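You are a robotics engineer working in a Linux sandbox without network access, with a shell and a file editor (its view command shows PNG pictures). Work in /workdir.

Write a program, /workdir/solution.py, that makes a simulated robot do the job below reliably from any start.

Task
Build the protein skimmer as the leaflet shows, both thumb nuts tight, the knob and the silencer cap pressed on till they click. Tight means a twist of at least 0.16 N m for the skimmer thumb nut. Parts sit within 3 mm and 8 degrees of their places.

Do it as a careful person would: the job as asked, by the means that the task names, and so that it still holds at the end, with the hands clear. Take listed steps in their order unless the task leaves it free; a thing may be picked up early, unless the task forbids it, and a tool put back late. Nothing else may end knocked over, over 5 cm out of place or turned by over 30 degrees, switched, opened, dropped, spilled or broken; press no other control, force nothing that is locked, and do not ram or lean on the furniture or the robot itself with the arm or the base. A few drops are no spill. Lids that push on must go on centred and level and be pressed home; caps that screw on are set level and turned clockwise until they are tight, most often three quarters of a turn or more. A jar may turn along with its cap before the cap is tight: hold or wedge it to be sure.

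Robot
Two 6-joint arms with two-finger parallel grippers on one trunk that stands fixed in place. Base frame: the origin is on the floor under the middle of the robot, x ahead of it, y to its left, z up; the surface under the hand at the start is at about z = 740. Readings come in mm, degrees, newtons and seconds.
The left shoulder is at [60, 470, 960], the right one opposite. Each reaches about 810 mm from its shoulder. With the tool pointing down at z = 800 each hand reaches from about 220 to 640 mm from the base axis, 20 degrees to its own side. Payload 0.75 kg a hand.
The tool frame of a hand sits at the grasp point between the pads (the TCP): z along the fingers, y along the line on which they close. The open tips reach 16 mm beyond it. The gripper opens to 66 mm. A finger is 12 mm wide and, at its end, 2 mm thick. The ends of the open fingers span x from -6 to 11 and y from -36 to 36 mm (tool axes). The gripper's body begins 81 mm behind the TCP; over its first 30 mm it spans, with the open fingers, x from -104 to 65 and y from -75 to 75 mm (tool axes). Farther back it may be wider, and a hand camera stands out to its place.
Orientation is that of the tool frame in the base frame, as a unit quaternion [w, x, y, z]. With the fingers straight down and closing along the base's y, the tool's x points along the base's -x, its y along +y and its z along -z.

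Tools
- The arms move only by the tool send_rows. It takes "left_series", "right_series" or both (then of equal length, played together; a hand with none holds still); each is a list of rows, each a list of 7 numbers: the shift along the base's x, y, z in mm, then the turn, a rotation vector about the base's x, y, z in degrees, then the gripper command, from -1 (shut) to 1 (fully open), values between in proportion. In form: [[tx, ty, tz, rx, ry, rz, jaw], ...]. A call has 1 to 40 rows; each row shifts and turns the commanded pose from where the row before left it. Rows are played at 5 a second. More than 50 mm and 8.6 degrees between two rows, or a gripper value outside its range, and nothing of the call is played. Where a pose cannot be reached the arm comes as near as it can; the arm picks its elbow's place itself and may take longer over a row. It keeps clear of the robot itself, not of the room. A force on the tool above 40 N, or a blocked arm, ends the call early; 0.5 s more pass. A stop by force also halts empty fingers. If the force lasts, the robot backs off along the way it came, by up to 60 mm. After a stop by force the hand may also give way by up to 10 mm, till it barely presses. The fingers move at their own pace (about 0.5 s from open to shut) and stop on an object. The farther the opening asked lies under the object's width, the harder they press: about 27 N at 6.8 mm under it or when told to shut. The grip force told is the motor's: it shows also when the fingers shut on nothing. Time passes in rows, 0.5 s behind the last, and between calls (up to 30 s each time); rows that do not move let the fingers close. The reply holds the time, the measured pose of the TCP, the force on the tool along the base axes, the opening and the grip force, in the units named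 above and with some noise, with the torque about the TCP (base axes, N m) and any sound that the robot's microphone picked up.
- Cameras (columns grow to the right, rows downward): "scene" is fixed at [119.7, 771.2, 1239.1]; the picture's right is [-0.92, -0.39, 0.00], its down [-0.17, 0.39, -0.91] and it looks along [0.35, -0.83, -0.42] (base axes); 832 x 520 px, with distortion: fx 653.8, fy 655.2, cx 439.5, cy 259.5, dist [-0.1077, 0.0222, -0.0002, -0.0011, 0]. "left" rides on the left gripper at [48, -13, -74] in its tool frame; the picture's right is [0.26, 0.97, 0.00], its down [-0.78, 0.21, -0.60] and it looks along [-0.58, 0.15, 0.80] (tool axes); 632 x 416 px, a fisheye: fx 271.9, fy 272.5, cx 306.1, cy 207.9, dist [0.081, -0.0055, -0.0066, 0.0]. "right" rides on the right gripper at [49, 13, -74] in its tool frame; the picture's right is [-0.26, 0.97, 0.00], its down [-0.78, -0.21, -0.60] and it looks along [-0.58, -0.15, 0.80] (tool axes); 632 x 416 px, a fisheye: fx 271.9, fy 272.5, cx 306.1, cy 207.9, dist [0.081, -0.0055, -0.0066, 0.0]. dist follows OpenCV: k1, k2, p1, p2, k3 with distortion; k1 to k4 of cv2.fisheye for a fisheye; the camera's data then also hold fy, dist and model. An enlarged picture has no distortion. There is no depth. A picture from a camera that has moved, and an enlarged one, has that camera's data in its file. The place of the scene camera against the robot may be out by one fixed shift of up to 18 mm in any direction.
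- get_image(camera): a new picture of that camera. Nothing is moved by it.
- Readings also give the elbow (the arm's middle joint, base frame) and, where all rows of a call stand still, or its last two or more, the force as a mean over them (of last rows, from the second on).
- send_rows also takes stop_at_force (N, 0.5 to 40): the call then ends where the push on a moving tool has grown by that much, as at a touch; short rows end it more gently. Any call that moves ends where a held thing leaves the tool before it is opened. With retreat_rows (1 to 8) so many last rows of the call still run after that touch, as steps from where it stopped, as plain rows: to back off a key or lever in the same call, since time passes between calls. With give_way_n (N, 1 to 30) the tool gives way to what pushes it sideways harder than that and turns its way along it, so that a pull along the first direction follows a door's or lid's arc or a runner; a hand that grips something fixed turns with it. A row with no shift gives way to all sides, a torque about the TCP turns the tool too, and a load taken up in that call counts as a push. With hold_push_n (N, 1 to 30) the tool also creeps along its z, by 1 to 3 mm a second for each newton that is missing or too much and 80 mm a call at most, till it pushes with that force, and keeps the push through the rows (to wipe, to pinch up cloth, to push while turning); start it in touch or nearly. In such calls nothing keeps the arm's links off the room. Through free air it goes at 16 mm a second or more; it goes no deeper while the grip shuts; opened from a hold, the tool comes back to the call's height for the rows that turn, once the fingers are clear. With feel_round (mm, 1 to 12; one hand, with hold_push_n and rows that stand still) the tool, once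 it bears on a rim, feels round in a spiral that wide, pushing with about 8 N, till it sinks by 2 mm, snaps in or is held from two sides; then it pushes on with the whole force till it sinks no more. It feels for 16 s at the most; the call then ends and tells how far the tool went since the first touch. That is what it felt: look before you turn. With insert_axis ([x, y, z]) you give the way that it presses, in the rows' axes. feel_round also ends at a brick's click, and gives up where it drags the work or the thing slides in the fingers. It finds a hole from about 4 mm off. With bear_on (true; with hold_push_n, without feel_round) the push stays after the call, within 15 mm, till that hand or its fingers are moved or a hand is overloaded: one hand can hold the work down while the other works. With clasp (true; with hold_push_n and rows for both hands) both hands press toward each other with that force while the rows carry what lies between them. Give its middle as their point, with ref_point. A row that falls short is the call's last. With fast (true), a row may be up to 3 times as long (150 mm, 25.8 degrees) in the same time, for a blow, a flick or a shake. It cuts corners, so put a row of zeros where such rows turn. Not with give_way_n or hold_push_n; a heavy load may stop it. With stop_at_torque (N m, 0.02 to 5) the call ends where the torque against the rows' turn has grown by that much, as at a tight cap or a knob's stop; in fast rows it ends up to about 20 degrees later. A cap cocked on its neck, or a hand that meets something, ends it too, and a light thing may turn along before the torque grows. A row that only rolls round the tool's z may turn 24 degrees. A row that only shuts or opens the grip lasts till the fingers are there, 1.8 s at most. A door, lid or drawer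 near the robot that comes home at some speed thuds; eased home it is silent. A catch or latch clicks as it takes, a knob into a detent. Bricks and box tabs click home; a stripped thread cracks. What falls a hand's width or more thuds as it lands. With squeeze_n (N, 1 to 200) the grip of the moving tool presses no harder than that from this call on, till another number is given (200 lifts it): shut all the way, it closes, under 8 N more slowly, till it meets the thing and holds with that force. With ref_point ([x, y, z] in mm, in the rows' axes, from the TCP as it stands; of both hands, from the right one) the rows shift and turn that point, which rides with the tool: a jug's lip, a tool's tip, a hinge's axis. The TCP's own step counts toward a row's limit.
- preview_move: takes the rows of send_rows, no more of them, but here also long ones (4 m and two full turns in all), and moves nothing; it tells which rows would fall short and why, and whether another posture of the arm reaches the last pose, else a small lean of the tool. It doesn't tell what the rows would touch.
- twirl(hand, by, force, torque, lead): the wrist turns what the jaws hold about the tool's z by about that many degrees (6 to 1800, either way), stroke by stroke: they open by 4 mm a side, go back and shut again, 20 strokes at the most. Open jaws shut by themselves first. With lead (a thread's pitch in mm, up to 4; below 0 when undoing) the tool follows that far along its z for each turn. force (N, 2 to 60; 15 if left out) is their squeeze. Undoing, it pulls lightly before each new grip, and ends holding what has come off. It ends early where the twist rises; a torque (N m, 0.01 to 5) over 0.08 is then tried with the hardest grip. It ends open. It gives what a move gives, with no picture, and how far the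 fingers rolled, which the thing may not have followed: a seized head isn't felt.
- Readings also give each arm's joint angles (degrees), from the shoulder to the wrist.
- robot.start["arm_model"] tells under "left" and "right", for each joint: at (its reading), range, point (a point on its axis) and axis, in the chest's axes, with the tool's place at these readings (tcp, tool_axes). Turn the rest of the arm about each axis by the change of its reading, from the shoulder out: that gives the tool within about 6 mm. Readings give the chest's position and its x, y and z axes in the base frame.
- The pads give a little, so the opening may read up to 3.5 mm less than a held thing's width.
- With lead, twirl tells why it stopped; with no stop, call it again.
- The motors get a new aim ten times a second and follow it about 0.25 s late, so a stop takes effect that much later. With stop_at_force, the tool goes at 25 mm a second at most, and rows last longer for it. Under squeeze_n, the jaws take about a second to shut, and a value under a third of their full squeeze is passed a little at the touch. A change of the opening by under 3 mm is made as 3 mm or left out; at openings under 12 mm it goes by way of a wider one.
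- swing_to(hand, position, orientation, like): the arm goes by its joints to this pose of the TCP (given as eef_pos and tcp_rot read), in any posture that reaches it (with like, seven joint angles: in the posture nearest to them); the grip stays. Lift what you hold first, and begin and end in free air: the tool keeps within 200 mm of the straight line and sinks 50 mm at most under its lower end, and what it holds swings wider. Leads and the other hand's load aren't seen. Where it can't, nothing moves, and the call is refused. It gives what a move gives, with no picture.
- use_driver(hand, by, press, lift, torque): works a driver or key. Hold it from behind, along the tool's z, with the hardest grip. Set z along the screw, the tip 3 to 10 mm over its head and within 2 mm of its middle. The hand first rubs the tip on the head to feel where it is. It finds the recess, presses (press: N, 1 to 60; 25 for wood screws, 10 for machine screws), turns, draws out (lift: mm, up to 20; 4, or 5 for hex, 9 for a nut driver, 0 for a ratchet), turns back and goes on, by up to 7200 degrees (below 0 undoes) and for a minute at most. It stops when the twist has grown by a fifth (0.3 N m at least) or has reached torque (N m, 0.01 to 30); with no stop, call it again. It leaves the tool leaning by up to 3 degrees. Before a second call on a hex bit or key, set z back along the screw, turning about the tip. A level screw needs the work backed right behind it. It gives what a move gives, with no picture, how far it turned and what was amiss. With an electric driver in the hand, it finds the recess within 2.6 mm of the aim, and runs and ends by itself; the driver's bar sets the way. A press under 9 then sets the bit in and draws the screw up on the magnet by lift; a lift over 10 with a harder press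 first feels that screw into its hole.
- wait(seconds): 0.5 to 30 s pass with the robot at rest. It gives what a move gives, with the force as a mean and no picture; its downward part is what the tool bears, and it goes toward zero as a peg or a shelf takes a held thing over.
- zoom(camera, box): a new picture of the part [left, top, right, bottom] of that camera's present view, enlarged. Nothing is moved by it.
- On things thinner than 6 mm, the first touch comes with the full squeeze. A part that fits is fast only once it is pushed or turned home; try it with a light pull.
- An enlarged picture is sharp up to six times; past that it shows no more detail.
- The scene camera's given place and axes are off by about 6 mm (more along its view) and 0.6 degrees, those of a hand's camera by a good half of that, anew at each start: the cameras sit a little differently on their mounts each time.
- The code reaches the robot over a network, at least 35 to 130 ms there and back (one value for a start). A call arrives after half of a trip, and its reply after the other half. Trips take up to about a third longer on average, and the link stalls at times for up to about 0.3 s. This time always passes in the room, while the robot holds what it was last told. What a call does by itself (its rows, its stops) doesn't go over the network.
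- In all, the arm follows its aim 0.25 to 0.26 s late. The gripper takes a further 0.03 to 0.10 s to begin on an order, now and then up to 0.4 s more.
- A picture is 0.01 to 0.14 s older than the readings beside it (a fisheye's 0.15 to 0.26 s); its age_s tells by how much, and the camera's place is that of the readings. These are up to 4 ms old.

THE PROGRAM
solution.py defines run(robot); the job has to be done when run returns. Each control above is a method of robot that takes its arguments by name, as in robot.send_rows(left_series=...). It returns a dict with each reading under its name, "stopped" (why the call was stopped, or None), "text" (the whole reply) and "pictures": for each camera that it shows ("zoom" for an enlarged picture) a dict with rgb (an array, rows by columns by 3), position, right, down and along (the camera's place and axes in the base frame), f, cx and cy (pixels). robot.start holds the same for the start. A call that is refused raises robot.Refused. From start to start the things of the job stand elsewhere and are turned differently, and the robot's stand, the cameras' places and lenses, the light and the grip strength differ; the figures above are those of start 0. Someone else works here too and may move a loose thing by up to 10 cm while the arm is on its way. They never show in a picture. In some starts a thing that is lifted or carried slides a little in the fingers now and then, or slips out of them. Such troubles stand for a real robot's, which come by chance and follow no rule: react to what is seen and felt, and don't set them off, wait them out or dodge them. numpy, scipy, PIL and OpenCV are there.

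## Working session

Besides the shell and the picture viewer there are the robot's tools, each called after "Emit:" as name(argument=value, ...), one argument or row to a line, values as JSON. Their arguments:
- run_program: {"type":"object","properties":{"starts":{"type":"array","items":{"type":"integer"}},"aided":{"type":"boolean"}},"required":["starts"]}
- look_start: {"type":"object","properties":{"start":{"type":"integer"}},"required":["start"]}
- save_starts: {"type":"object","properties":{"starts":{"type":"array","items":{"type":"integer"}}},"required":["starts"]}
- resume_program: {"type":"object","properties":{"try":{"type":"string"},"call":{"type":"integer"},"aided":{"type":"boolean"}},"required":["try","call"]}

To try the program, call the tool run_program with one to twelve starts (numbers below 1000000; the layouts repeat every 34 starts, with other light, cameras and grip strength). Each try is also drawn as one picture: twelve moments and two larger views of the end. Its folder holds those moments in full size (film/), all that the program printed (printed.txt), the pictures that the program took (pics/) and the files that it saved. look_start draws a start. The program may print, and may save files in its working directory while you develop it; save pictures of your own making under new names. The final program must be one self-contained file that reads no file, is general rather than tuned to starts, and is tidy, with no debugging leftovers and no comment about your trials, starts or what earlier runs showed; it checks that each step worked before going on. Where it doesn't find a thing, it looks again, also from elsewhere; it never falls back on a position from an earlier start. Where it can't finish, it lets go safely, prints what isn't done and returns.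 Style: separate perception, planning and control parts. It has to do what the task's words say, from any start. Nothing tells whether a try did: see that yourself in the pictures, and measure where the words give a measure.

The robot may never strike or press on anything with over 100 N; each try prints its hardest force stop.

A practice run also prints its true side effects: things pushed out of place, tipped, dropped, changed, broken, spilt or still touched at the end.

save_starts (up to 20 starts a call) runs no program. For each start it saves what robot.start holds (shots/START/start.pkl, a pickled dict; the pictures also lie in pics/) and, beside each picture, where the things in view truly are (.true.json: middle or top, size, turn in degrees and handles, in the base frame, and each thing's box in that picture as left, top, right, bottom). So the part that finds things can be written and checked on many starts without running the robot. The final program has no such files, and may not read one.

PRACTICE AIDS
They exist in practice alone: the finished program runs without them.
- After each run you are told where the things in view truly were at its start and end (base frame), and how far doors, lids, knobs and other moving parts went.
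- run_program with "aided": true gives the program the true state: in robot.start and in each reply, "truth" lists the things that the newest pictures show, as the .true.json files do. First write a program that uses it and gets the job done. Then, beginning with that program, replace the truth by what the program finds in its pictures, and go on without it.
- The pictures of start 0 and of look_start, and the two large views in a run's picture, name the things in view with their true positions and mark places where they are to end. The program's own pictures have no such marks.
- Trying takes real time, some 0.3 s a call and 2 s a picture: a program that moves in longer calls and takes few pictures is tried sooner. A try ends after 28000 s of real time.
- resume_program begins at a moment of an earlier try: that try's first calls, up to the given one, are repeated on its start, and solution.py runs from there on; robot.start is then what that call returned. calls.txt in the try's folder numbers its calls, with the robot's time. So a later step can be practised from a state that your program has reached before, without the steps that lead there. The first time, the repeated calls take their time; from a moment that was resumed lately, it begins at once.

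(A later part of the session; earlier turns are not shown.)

View /tmp/m.png

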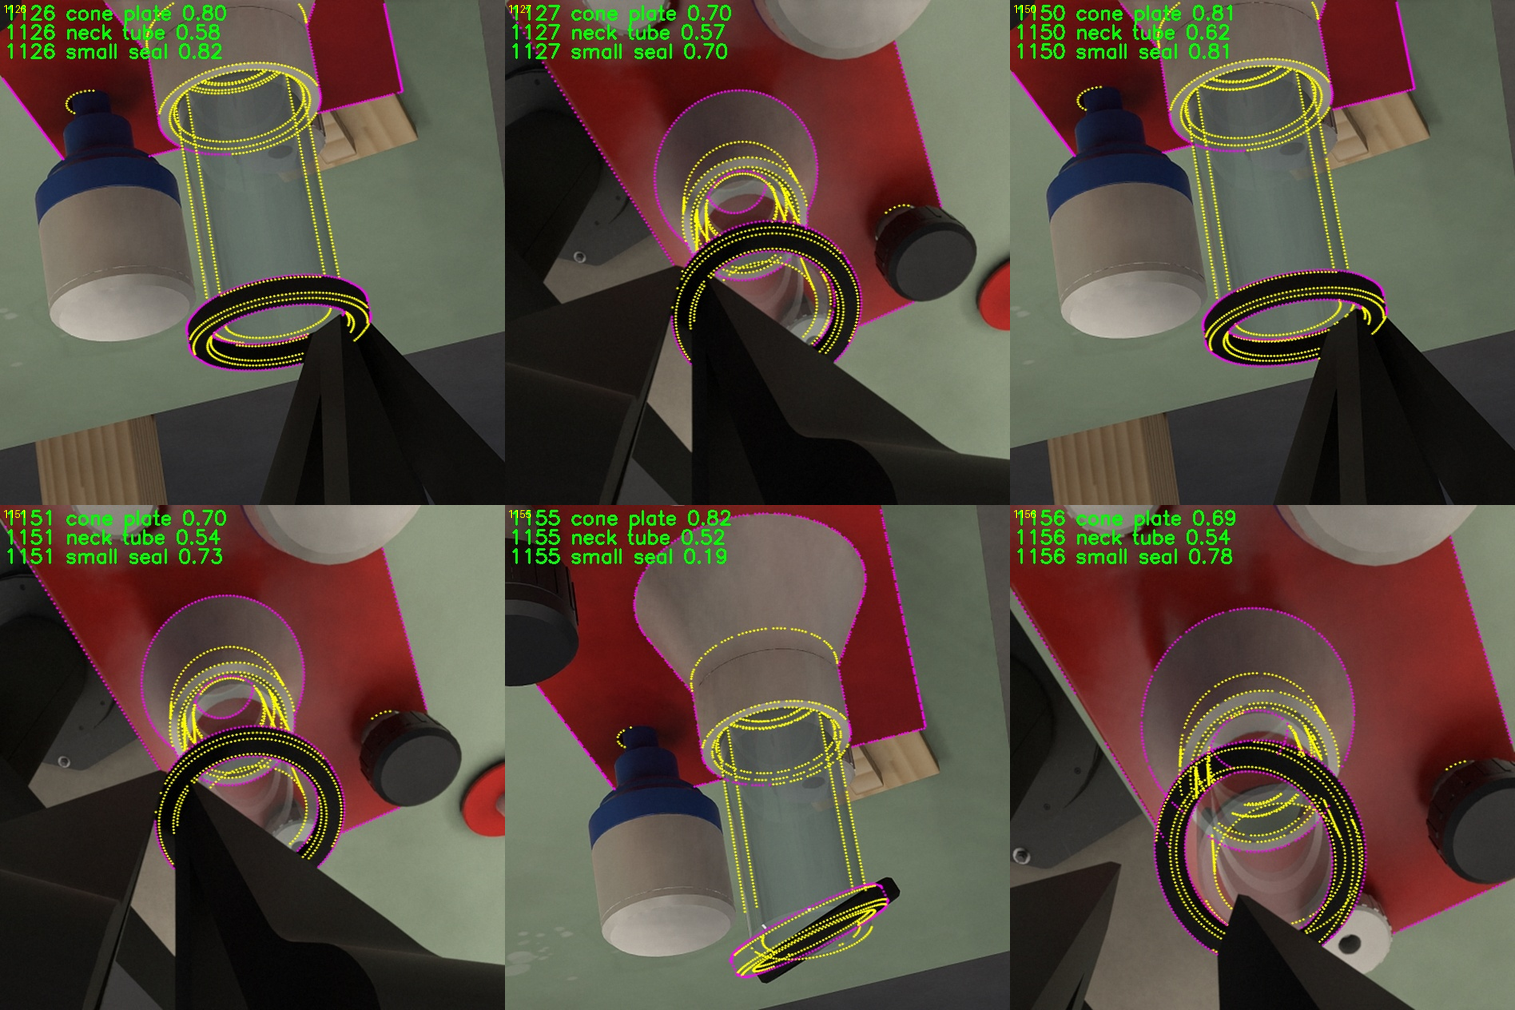

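```bash
cd /workdir && wc -l src/*.py
```

```text
   174 src/a_geom.py
   164 src/b_shape.py
   155 src/c_parts.py
   280 src/d_edges.py
   134 src/e_world.py
   186 src/f_eyes.py
   139 src/f_find.py
   177 src/g_arm.py
   344 src/h_plan.py
   399 src/j_work.py
   320 src/k_job.py
  2472 total
```

```bash
cd /workdir && cat src/j_work.py
```

```text
# ======================================================================
# Control: taking parts, fitting them and pressing them home
# ======================================================================

HOVER, PECKS = 14.0, 14
VAR = [0.5, 0]  #D
STROKE, TIGHT = 156 * DEG, 0.18


def misfit(part, goal):
    """How far a part is from a pose: sideways and upward in mm, and its tilt in degrees."""
    offset = apply(inv(goal), part.T[:3, 3])
    turn = 0 if part.round else abs(wrap(yaw_of(part.T) - yaw_of(goal)))
    return norm(offset[:2]) + 50 * turn, offset[2], angle_between(part.T[:3, 2], goal[:3, 2]) / DEG


def lodged(part, seat, step):
    """Whether a part lies so deep all round that it must be in its last gate."""
    level, height, tilt = misfit(part, seat)
    return level < 6 and -5 < height + part.radius * math.sin(tilt * DEG) < step.gates[-1] - FINISHES[step.finish].hold


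def grips(arm, thing):
    """Whether the fingers stand as far apart as they do on a part."""
    width = GRIPS[thing.kind].width
    return max(width - (12 if thing.kind == "foam" else 4.5), 1.5) < arm.width < width + 1.5


def round_about(T):
    """Poses that the tool passes when it rolls once round."""
    return [spun(T, angle) for angle in SPINS[::3]]


def turn_path(arm, centre, angle):
    """Joint angles that take the tool clockwise round an upright axis."""
    axis, angles = pose(centre), np.linspace(0, angle, int(angle / (8 * DEG)) + 2)[1:]
    path = [arm.solve(spun(axis, -a) @ inv(axis) @ arm.T, limits=False) for a in angles]
    if any(q is None for q in path):
        raise Trouble(f"the {arm.side} arm cannot reach round the nut")
    return path


class Hands:
    def __init__(self, world, planner):
        self.world, self.planner, self.estimate = world, planner, world.estimate

    def go(self, arm, q):
        """Goes to a posture, if there is a free way."""
        stations = None if q is None else self.planner.way(arm, q)
        if stations is not None:
            arm.swing(*stations)
        return stations is not None

    def go_home(self, arm):
        """Sends an arm home, after the other one if that bars its way."""
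        other = self.world.other(arm)
        if not (self.go(arm, home_posture(arm)) or self.go(other, home_posture(other)) and self.go(arm, home_posture(arm))):
            raise Trouble(f"the {arm.side} arm finds no free way back")

    def travel(self, arm, T, *later):
        """Goes to a pose, first sending the other arm home if it is in the way there or at some later poses."""
        q = arm.solve(T, limits=False)
        if q is None or np.any(np.abs(q) > JOINT_ENDS):
            raise Trouble(f"the {arm.side} arm cannot reach there")
        if self.planner.crowded(arm, [T, *later]) or not self.go(arm, q):
            self.go_home(self.world.other(arm))
            if not self.go(arm, q):
                raise Trouble(f"the {arm.side} arm finds no free way")

    def watch(self, arm, point, radius, *poses):
        """The cameras for work at a point, after the free hand has gone where it sees that point."""
        other = self.world.other(arm)
        postures = [q for q in (arm.angles, *(arm.solve(T, limits=False) for T in poses)) if q is not None]
        other.opening = Arm.OPEN
        for q in self.planner.viewpoints(other, point, postures, hidden_by=arm.bodies(arm.angles, arm.width), radius=radius)[:3]:
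            if self.go(other, q):
                return [self.world.eyes[arm], self.world.eyes[other]]
        if not self.go(other, home_posture(other)) and self.planner.crowded(arm, poses):
            raise Trouble(f"the {other.side} arm is in the way")
        return [self.world.eyes[arm]]

    def back_off(self, arm):
        """Lifts a hand, with what it holds, straight up till it is above all that stands near."""
        held = self.world.held_by(arm)
        arm.relax()
        if not held and arm.width > arm.opening + 2:
            arm.grip(min(arm.width + 10, Arm.OPEN))
        lowest = min([apply(arm.T, PADS)] + [thing.T[:3, 3] for thing in held], key=lambda point: point[2])
        near = Obstacles.of_things(self.planner.standing()).near(lowest, 45).points
        rise = max(near[:, 2].max(initial=TABLE_Z + 40) + 20 - lowest[2], 10)
        arm.follow(climb(arm.angles, forward(arm.angles)[2, 3] + rise, 8))

    def pick(self, thing, carry):
        arm, grip = carry.arm, GRIPS[thing.kind]
        log('pick', thing.name, arm.side, 'lean %.0f cost %.1f' % (math.degrees(math.atan2(-carry.grasp[2, 0], -carry.grasp[2, 2])), carry.cost))  #D
        self.reach(arm, thing, carry.grasp, open_width(thing))
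        self.take_hold(arm, thing)
        arm.move(raised(arm.T, grip.lift), 7)

    def take_hold(self, arm, thing):
        self.close_on(arm, thing)
        self.estimate.attach(thing.frame, arm.tool)
        self.estimate.loosen(thing.frame, spreads(0.8, 0.5, 1.5, 1.5), arm.T @ pose(PADS))
        arm.load = GRIPS[thing.kind].weight

    def close_on(self, arm, thing):
        grip = GRIPS[thing.kind]
        arm.grip(max(grip.width - grip.pinch, 0))
        log('  width', arm.width)  #D
        if not grips(arm, thing):
            arm.grip(min(max(open_width(thing), arm.width + 10), Arm.OPEN))
            raise Trouble(f"the {thing.name} is not between the fingers")

    def reach(self, arm, thing, G, opening):
        """Makes sure from above that a part is where it should be, and lowers the fingers to a pose in its axes."""
        above = approach_height(thing, G)
        arm.opening = max(opening, 45)
        self.travel(arm, thing.T @ raised(G, above), thing.T @ G)
        self.world.jostle(thing, 5)
        if not self.world.look(self.world.eyes[arm], thing):
            raise Trouble(f"the {thing.name} is not where it was")
        arm.opening = opening
        arm.move(thing.T @ raised(G, above - 17), 6)
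        arm.settle(thing.T @ raised(G, above - 17), 1.5, 3)
        arm.move(thing.T @ G, 8)
        arm.settle(thing.T @ G, 0.7, 0.4 if GRIPS[thing.kind].wall else 0.8)
        log('  at', twist_between(thing.T @ G, arm.T) / U6)  #D
        if norm(twist_between(thing.T @ G, arm.T)[:3]) > 3:
            raise Trouble(f"the fingers met something at the {thing.name}")

    def tool_for(self, thing, T, up=0.0):
        """Where the tool must be for the part that it holds to stand at a pose."""
        return raised(T, up) @ inv(thing.frame.local)

    def feel_held(self, arm, thing, slip):
        self.world.slipped(arm, thing, slip)
        if not grips(arm, thing):
            raise Trouble(f"the {thing.name} has left the fingers")

    def measure_held(self, arm, thing, slip):
        self.feel_held(arm, thing, slip)
        if not self.world.look(self.world.eyes[arm], thing, least=0.2 if thing.glassy else 0.3):
            raise Trouble(f"the {thing.name} is not seen in the fingers")

    def set_down(self, thing, carry, by_feel=False):
        """Stands the held part on the table; if the base has swung in the fingers, the table lays it flat again."""
        arm, check = carry.arm, self.feel_held if by_feel or thing.kind == "base" else self.measure_held
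        check(arm, thing, 1)
        self.travel(arm, self.tool_for(thing, carry.goal, 25), self.tool_for(thing, carry.goal))
        check(arm, thing, 1.5)
        arm.move(self.tool_for(thing, carry.goal, 4), 8)
        arm.move(self.tool_for(thing, carry.goal, -1), 2)
        self.release(arm, thing)
        self.estimate.put(thing.frame, None, pose([*thing.T[:2, 3], carry.goal[2, 3]], rot_z(yaw_of(thing.T))),
                          thing.standing_spread(3))
        if not self.world.look(self.world.eyes[arm], thing):
            raise Trouble(f"the {thing.name} does not stand where it was set down")

    def release(self, arm, thing, onto=None):
        """Opens the fingers, and rises straight over where they held a part."""
        if arm.push > 3 or arm.load:
            arm.load = 0.0
            arm.relax()
        self.estimate.attach(thing.frame, onto and onto.frame)
        clear = raised(arm.T, max(approach_height(thing, inv(thing.T) @ arm.T), 25))
        arm.grip(open_width(thing))
        arm.move(clear, 8)

    def measure(self, cameras, part, host, point):
        """Measures a part against the skimmer, from the working hand and from aside."""
        base, marks = self.world.things["base"], self.world.marks(part, host)
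        around = np.vstack([apply(part.T, part.corners), point + lattice((-32, 32), (-32, 32), (-22, 5))])
        seen = []
        for watcher in cameras[1:]:
            seen += self.world.look(watcher, base) if base in marks else []
            seen += self.world.look(watcher, *(thing for thing in marks if thing is not base), part, around=around)
        seen += self.world.look(cameras[0], *marks, part, around=around)
        if not set(marks) & set(seen):
            raise Trouble(f"the {host.name} is not seen where it should be")
        if part not in seen:
            raise Trouble(f"the {part.name} is not seen where it should be")

    def fit(self, step, carry):
        """Brings the held part to its seat, and lets go of it there."""
        arm, part, host = carry.arm, self.world.things[step.part], self.world.things[step.host]
        seat = pose(step.seat, rot_z(part.round * (yaw_of(carry.goal) - yaw_of(host.T))))
        depth, leeway = FINISHES[step.finish].depth, FINISHES[step.finish].leeway

        def tool(up, aside=(0, 0)):
            return self.tool_for(part, host.T @ seat @ pose([*aside, up]))

        def offset():
            return apply(inv(host.T @ seat), part.T[:3, 3])

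        def measure(gate, slip):
            self.world.slipped(arm, part, slip)
            self.world.jostle(host, 1)
            self.measure(cameras, part, host, apply(host.T @ seat, gate * EZ))
            log('  measured', offset(), 'tilt %.1f' % misfit(part, host.T @ seat)[2], 'F', arm.force)  #D

        def inside(gate):
            level, height, tilt = misfit(part, host.T @ seat)
            return level < leeway and tilt < 1.2 * leeway + 1 and height < gate - depth

        def peck(gate, aside):
            """Comes down on the opening once; gives where the part landed."""
            arm.move(tool(gate + 4, aside), 4)
            arm.settle(tool(gate + 2.5, aside), 0.8, 2, 3)
            log('  aligned', aside, offset())  #D
            arm.move(tool(gate - 1.5, aside), 1.3)
            landed = offset()[:2]
            log('  landed', offset(), arm.force)  #D
            for push in (1, 3 if step.finish == "slip on" else 6):
                if (offset()[2] > gate - depth or step.finish == "slip on") and norm(offset()[:2] - aside) < 2:
                    arm.move(tool(offset()[2] - 2, aside), 1.0, push=push)
                    log('  pushed', push, offset(), arm.force)  #D
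            return landed

        def enter(gate):
            """Pecks where the opening most likely is, till the part is in it."""
            places = lattice(*[np.arange(-3, 3.1, 0.25)] * 2)
            places = places[np.linalg.norm(places, axis=1) < leeway - 0.3]
            belief, drift = np.exp(-(places ** 2).sum(1) / 1.3), np.zeros(2)
            for count in range(PECKS):
                aside = places[belief.argmax()] - drift
                landed = peck(gate, aside)
                if offset()[2] < gate - depth or count % 2:
                    measure(gate, 0.8)
                if inside(gate):
                    return
                if offset()[2] > gate - depth:
                    belief *= 1 - 0.8 * np.exp(-((places - landed) ** 2).sum(1) / 1.3)
                drift += (np.clip(landed - aside, -2, 2) - drift) / min(count + 2, 4)
            raise Trouble(f"the {part.name} does not go in")

        self.measure_held(arm, part, 1)
        self.travel(arm, tool(step.gates[0] + HOVER))
        lowest = step.gates[0] - 3 if step.finish == "slip on" else 0
        later = round_about(tool(0)) if step.finish == "screw" else [tool(lowest)]
        cameras = self.watch(arm, apply(host.T @ seat, step.gates[0] * EZ), part.radius, *later)
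        self.world.jostle(host, 3)
        clicks = self.world.clicks()
        try:
            for gate in step.gates:
                self.sink(arm, tool(gate + HOVER), 0, 10, near=5)
                measure(gate, 1.5 if gate == step.gates[0] else 0.5)
                if VAR[1]: break  #D
                enter(gate)
            if step.finish == "screw":
                self.stroke(arm, part.T[:3, 3])
            elif step.finish != "slip on":
                self.sink(arm, tool(0), 0 if part.kind == "foam" else 5, 15)
        except Trouble as trouble:
            log('  in fit:', trouble)  #D
            if not lodged(part, host.T @ seat, step):
                raise
        part.secured = step.finish == "set" or (step.finish == "click" and self.world.clicks() > clicks)
        if VAR[1]: arm.move(tool(step.gates[0] + 2), 2); arm.settle(tool(step.gates[0] + 1, VAR[1]), 0.5, 1); VAR[1] = 0  #D
        self.leave(arm, step, cameras)

    def leave(self, arm, step, cameras):
        """Lets go of a part at its seat, and measures how it has come to rest."""
        part, host = self.world.things[step.part], self.world.things[step.host]
        self.release(arm, part, host)
        part.pushes = 0
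        if step.finish == "slip on":
            self.estimate.put(part.frame, host.frame, raised(pose(step.seat), step.gates[0] - 2), spreads(0.7, 2, 5, 0))
        self.world.jostle(part, 6)
        self.measure(cameras, part, host, apply(host.T, step.seat))
        log('FITTED', part.name, apply(inv(host.T @ pose(step.seat)), part.T[:3, 3]), 'tilt %.1f' % misfit(part, host.T)[2], part.secured)  #D

    def straighten(self, step):
        """Takes hold of a seal that hangs askew on the rim and turns it level there; lifted, it could take its host along."""
        part, host = self.world.things[step.part], self.world.things[step.host]

        def level():
            goal = raised(host.T @ pose(step.seat), step.gates[0] - 1.5)
            return pose(goal[:3, 3], turn_onto(part.T[:3, 2], goal[:3, 2]) @ part.T[:3, :3])

        _, arm, G, _ = self.planner.carry(part, part.T, level(), may_spin=False)
        if arm is None:
            raise Trouble(f"no hand can straighten the {part.name}")
        log('straighten', part.name, arm.side)  #D
        self.travel(arm, part.T @ raised(G, approach_height(part, G)), part.T @ G, level() @ G)
        cameras = self.watch(arm, part.T[:3, 3], part.radius, part.T @ G, level() @ G, raised(level() @ G, 25))
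        self.reach(arm, part, G, open_width(part))
        self.take_hold(arm, part)
        pulled = shifted(level(), 1.5 * unit((apply(arm.T, PADS) - part.T[:3, 3]) * [1, 1, 0]))
        start, twist = part.T, twist_between(part.T, pulled)
        poses = [self.tool_for(part, nudged(start, twist * share)) for share in np.linspace(0, 1, 9)]
        arm.follow([q for A, B in zip(poses, poses[1:]) for q in arm.straight(A, B, 3)])
        arm.move(raised(poses[-1], -1), 1.0, push=2)
        log('  levelled', apply(inv(host.T @ pose(step.seat)), part.T[:3, 3]), arm.force)  #D
        self.leave(arm, step, cameras)

    def sink(self, arm, T, least, most, near=0.7):
        """Goes down to a pose, pushing harder while it is held back, and ends with the least force or with a click."""
        push, stride, drift, clicks = 0.0, 6.0, np.zeros(2), self.world.clicks()
        for _ in range(40):
            left = arm.T[2, 3] - T[2, 3]
            if self.world.clicks() > clicks or push > most or (left < near + arm.push / 15 and arm.push >= least) or left < -3:
                break
            step = np.clip(left, 0.8, stride)
            arm.move(shifted(T, [*-drift, left - step]), min(2.6, step / 2), push=push)
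            drift = np.clip(0.8 * drift + 0.4 * (arm.T - T)[:2, 3], -1.5, 1.5)
            log('  sink', push, arm.T[:3, 3] - T[:3, 3], arm.force)  #D
            if left < 1.5 or arm.T[2, 3] - T[2, 3] > left - 0.5 * step:
                push, stride = push + 5, 2.0
            else:
                stride = min(2 * stride, 4 if push else 10)
        if arm.push:
            arm.relax()

    def push(self, step):
        """Pushes a part down to its seat with the fingertips."""
        part, host = self.world.things[step.part], self.world.things[step.host]
        seat = pose(step.seat, rot_z(yaw_of(part.T) - yaw_of(host.T)))
        _, arm, G, _ = self.planner.push(part, host.T @ seat)
        if arm is None:
            raise Trouble(f"no hand can push the {part.name}")
        proud = misfit(part, host.T @ seat)[1]
        log('push', part.name, arm.side, 'lean %.0f' % math.degrees(math.atan2(-G[2, 0], -G[2, 2])))  #D
        arm.opening = touch_width(part)
        self.travel(arm, raised(host.T @ seat @ G, proud + 22), host.T @ seat @ G)
        cameras = self.watch(arm, part.T[:3, 3], part.radius, host.T @ seat @ G)
        arm.move(raised(host.T @ seat @ G, proud + 5), 6)
        self.measure(cameras, part, host, part.T[:3, 3])
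        astray = apply(part.T, part.height * EZ) - apply(host.T @ seat, part.height * EZ)
        aim = shifted(host.T @ seat @ G, np.clip(astray * [1, 1, 0] * (1 + part.pushes % 3) / 2, -1.5, 1.5))
        arm.settle(raised(aim, proud + 2.5), 0.4, 1)
        clicks = self.world.clicks()
        try:
            self.sink(arm, aim, *FINISHES[step.finish].forces)
        except Stopped as stop:
            log('  in push:', stop)  #D
            arm.relax()
        pushed_to = (arm.T @ inv(G))[2, 3] - (host.T @ seat)[2, 3]
        part.secured |= self.world.clicks() > clicks if step.finish == "click" else abs(pushed_to) < 3
        part.pushes += 1
        self.estimate.put(part.frame, host.frame, raised(seat, pushed_to), spreads(0.5, 1.5, min(2, 60 / part.height), 0))
        arm.move(raised(host.T @ seat @ G, proud + 24), 8)
        self.world.jostle(part, 5)
        self.measure(cameras, part, host, part.T[:3, 3])
        log('PUSHED', part.name, apply(inv(host.T @ seat), part.T[:3, 3]), 'tilt %.1f' % misfit(part, host.T @ seat)[2], part.secured, 'to %.1f' % pushed_to)  #D

    def stroke(self, arm, stud):
        """Turns a held nut clockwise as far as the wrist goes; gives False if a rising twist stopped it."""
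        try:
            arm.follow(turn_path(arm, stud, max(STROKE - arm.angles[5], 0)), push=2, stop_at_torque=0.14)
        except Stopped:
            return False
        return True

    def screw(self, step):
        """Runs a nut down its stud, stroke by stroke, and twists it tight."""
        nut, base = self.world.things[step.part], self.world.things[step.host]

        def first_grasp(arm):
            return pose(nut.T[:3, 3]) @ grasp(nut, arm.azimuth(nut.T[:3, 3]) + STROKE, 0)

        def grip_anew():
            """Lets go, measures the nut and takes it with the wrist turned back; gives its height over the seat."""
            arm.grip(open_width(nut))
            arm.relax()
            self.estimate.loosen(nut.frame, spreads(0, 1))
            self.world.jostle(base, 10)
            self.measure(cameras, nut, base, nut.T[:3, 3])
            log('  nut', nut.frame.local[:3, 3], base.T[:2, 3], '%.1f' % (yaw_of(base.T) / DEG), np.array(idle))  #D
            arm.swing(arm.solve(first_grasp(arm), limits=False))
            arm.settle(first_grasp(arm), 0.7, 0.8)
            self.close_on(arm, nut)
            return misfit(nut, base.T @ pose(step.seat))[1]

        arm = min(self.world.arms, key=lambda arm: posture_cost(arm.solve(raised(first_grasp(arm), 30))))
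        log('screw', nut.name, arm.side)  #D
        arm.opening = open_width(nut)
        self.travel(arm, raised(first_grasp(arm), 30), *round_about(first_grasp(arm)))
        cameras = self.watch(arm, nut.T[:3, 3], nut.radius, *round_about(first_grasp(arm)))
        arm.follow(turn_path(arm, nut.T[:3, 3], 30 * DEG))
        idle = [arm.torque[2]]
        self.reach(arm, nut, inv(nut.T) @ first_grasp(arm), open_width(nut))
        self.close_on(arm, nut)
        for _ in range(12):
            free = self.stroke(arm, nut.T[:3, 3])
            idle += [arm.torque[2]] * free
            if grip_anew() < 2 and not free:
                twists = []
                while len(twists) < 4 and sum(twist > TIGHT for twist in twists) < 2:
                    arm.follow(turn_path(arm, nut.T[:3, 3], 15 * DEG), push=3)
                    twists.append(arm.torque[2] - np.median(idle))
                log('  twists', np.array(twists), arm.width)  #D
                nut.secured = max(twists) > TIGHT
            if nut.secured:
                break
        self.release(arm, nut, base)
        self.world.jostle(base, 10)
        self.measure(cameras, nut, base, nut.T[:3, 3])
```

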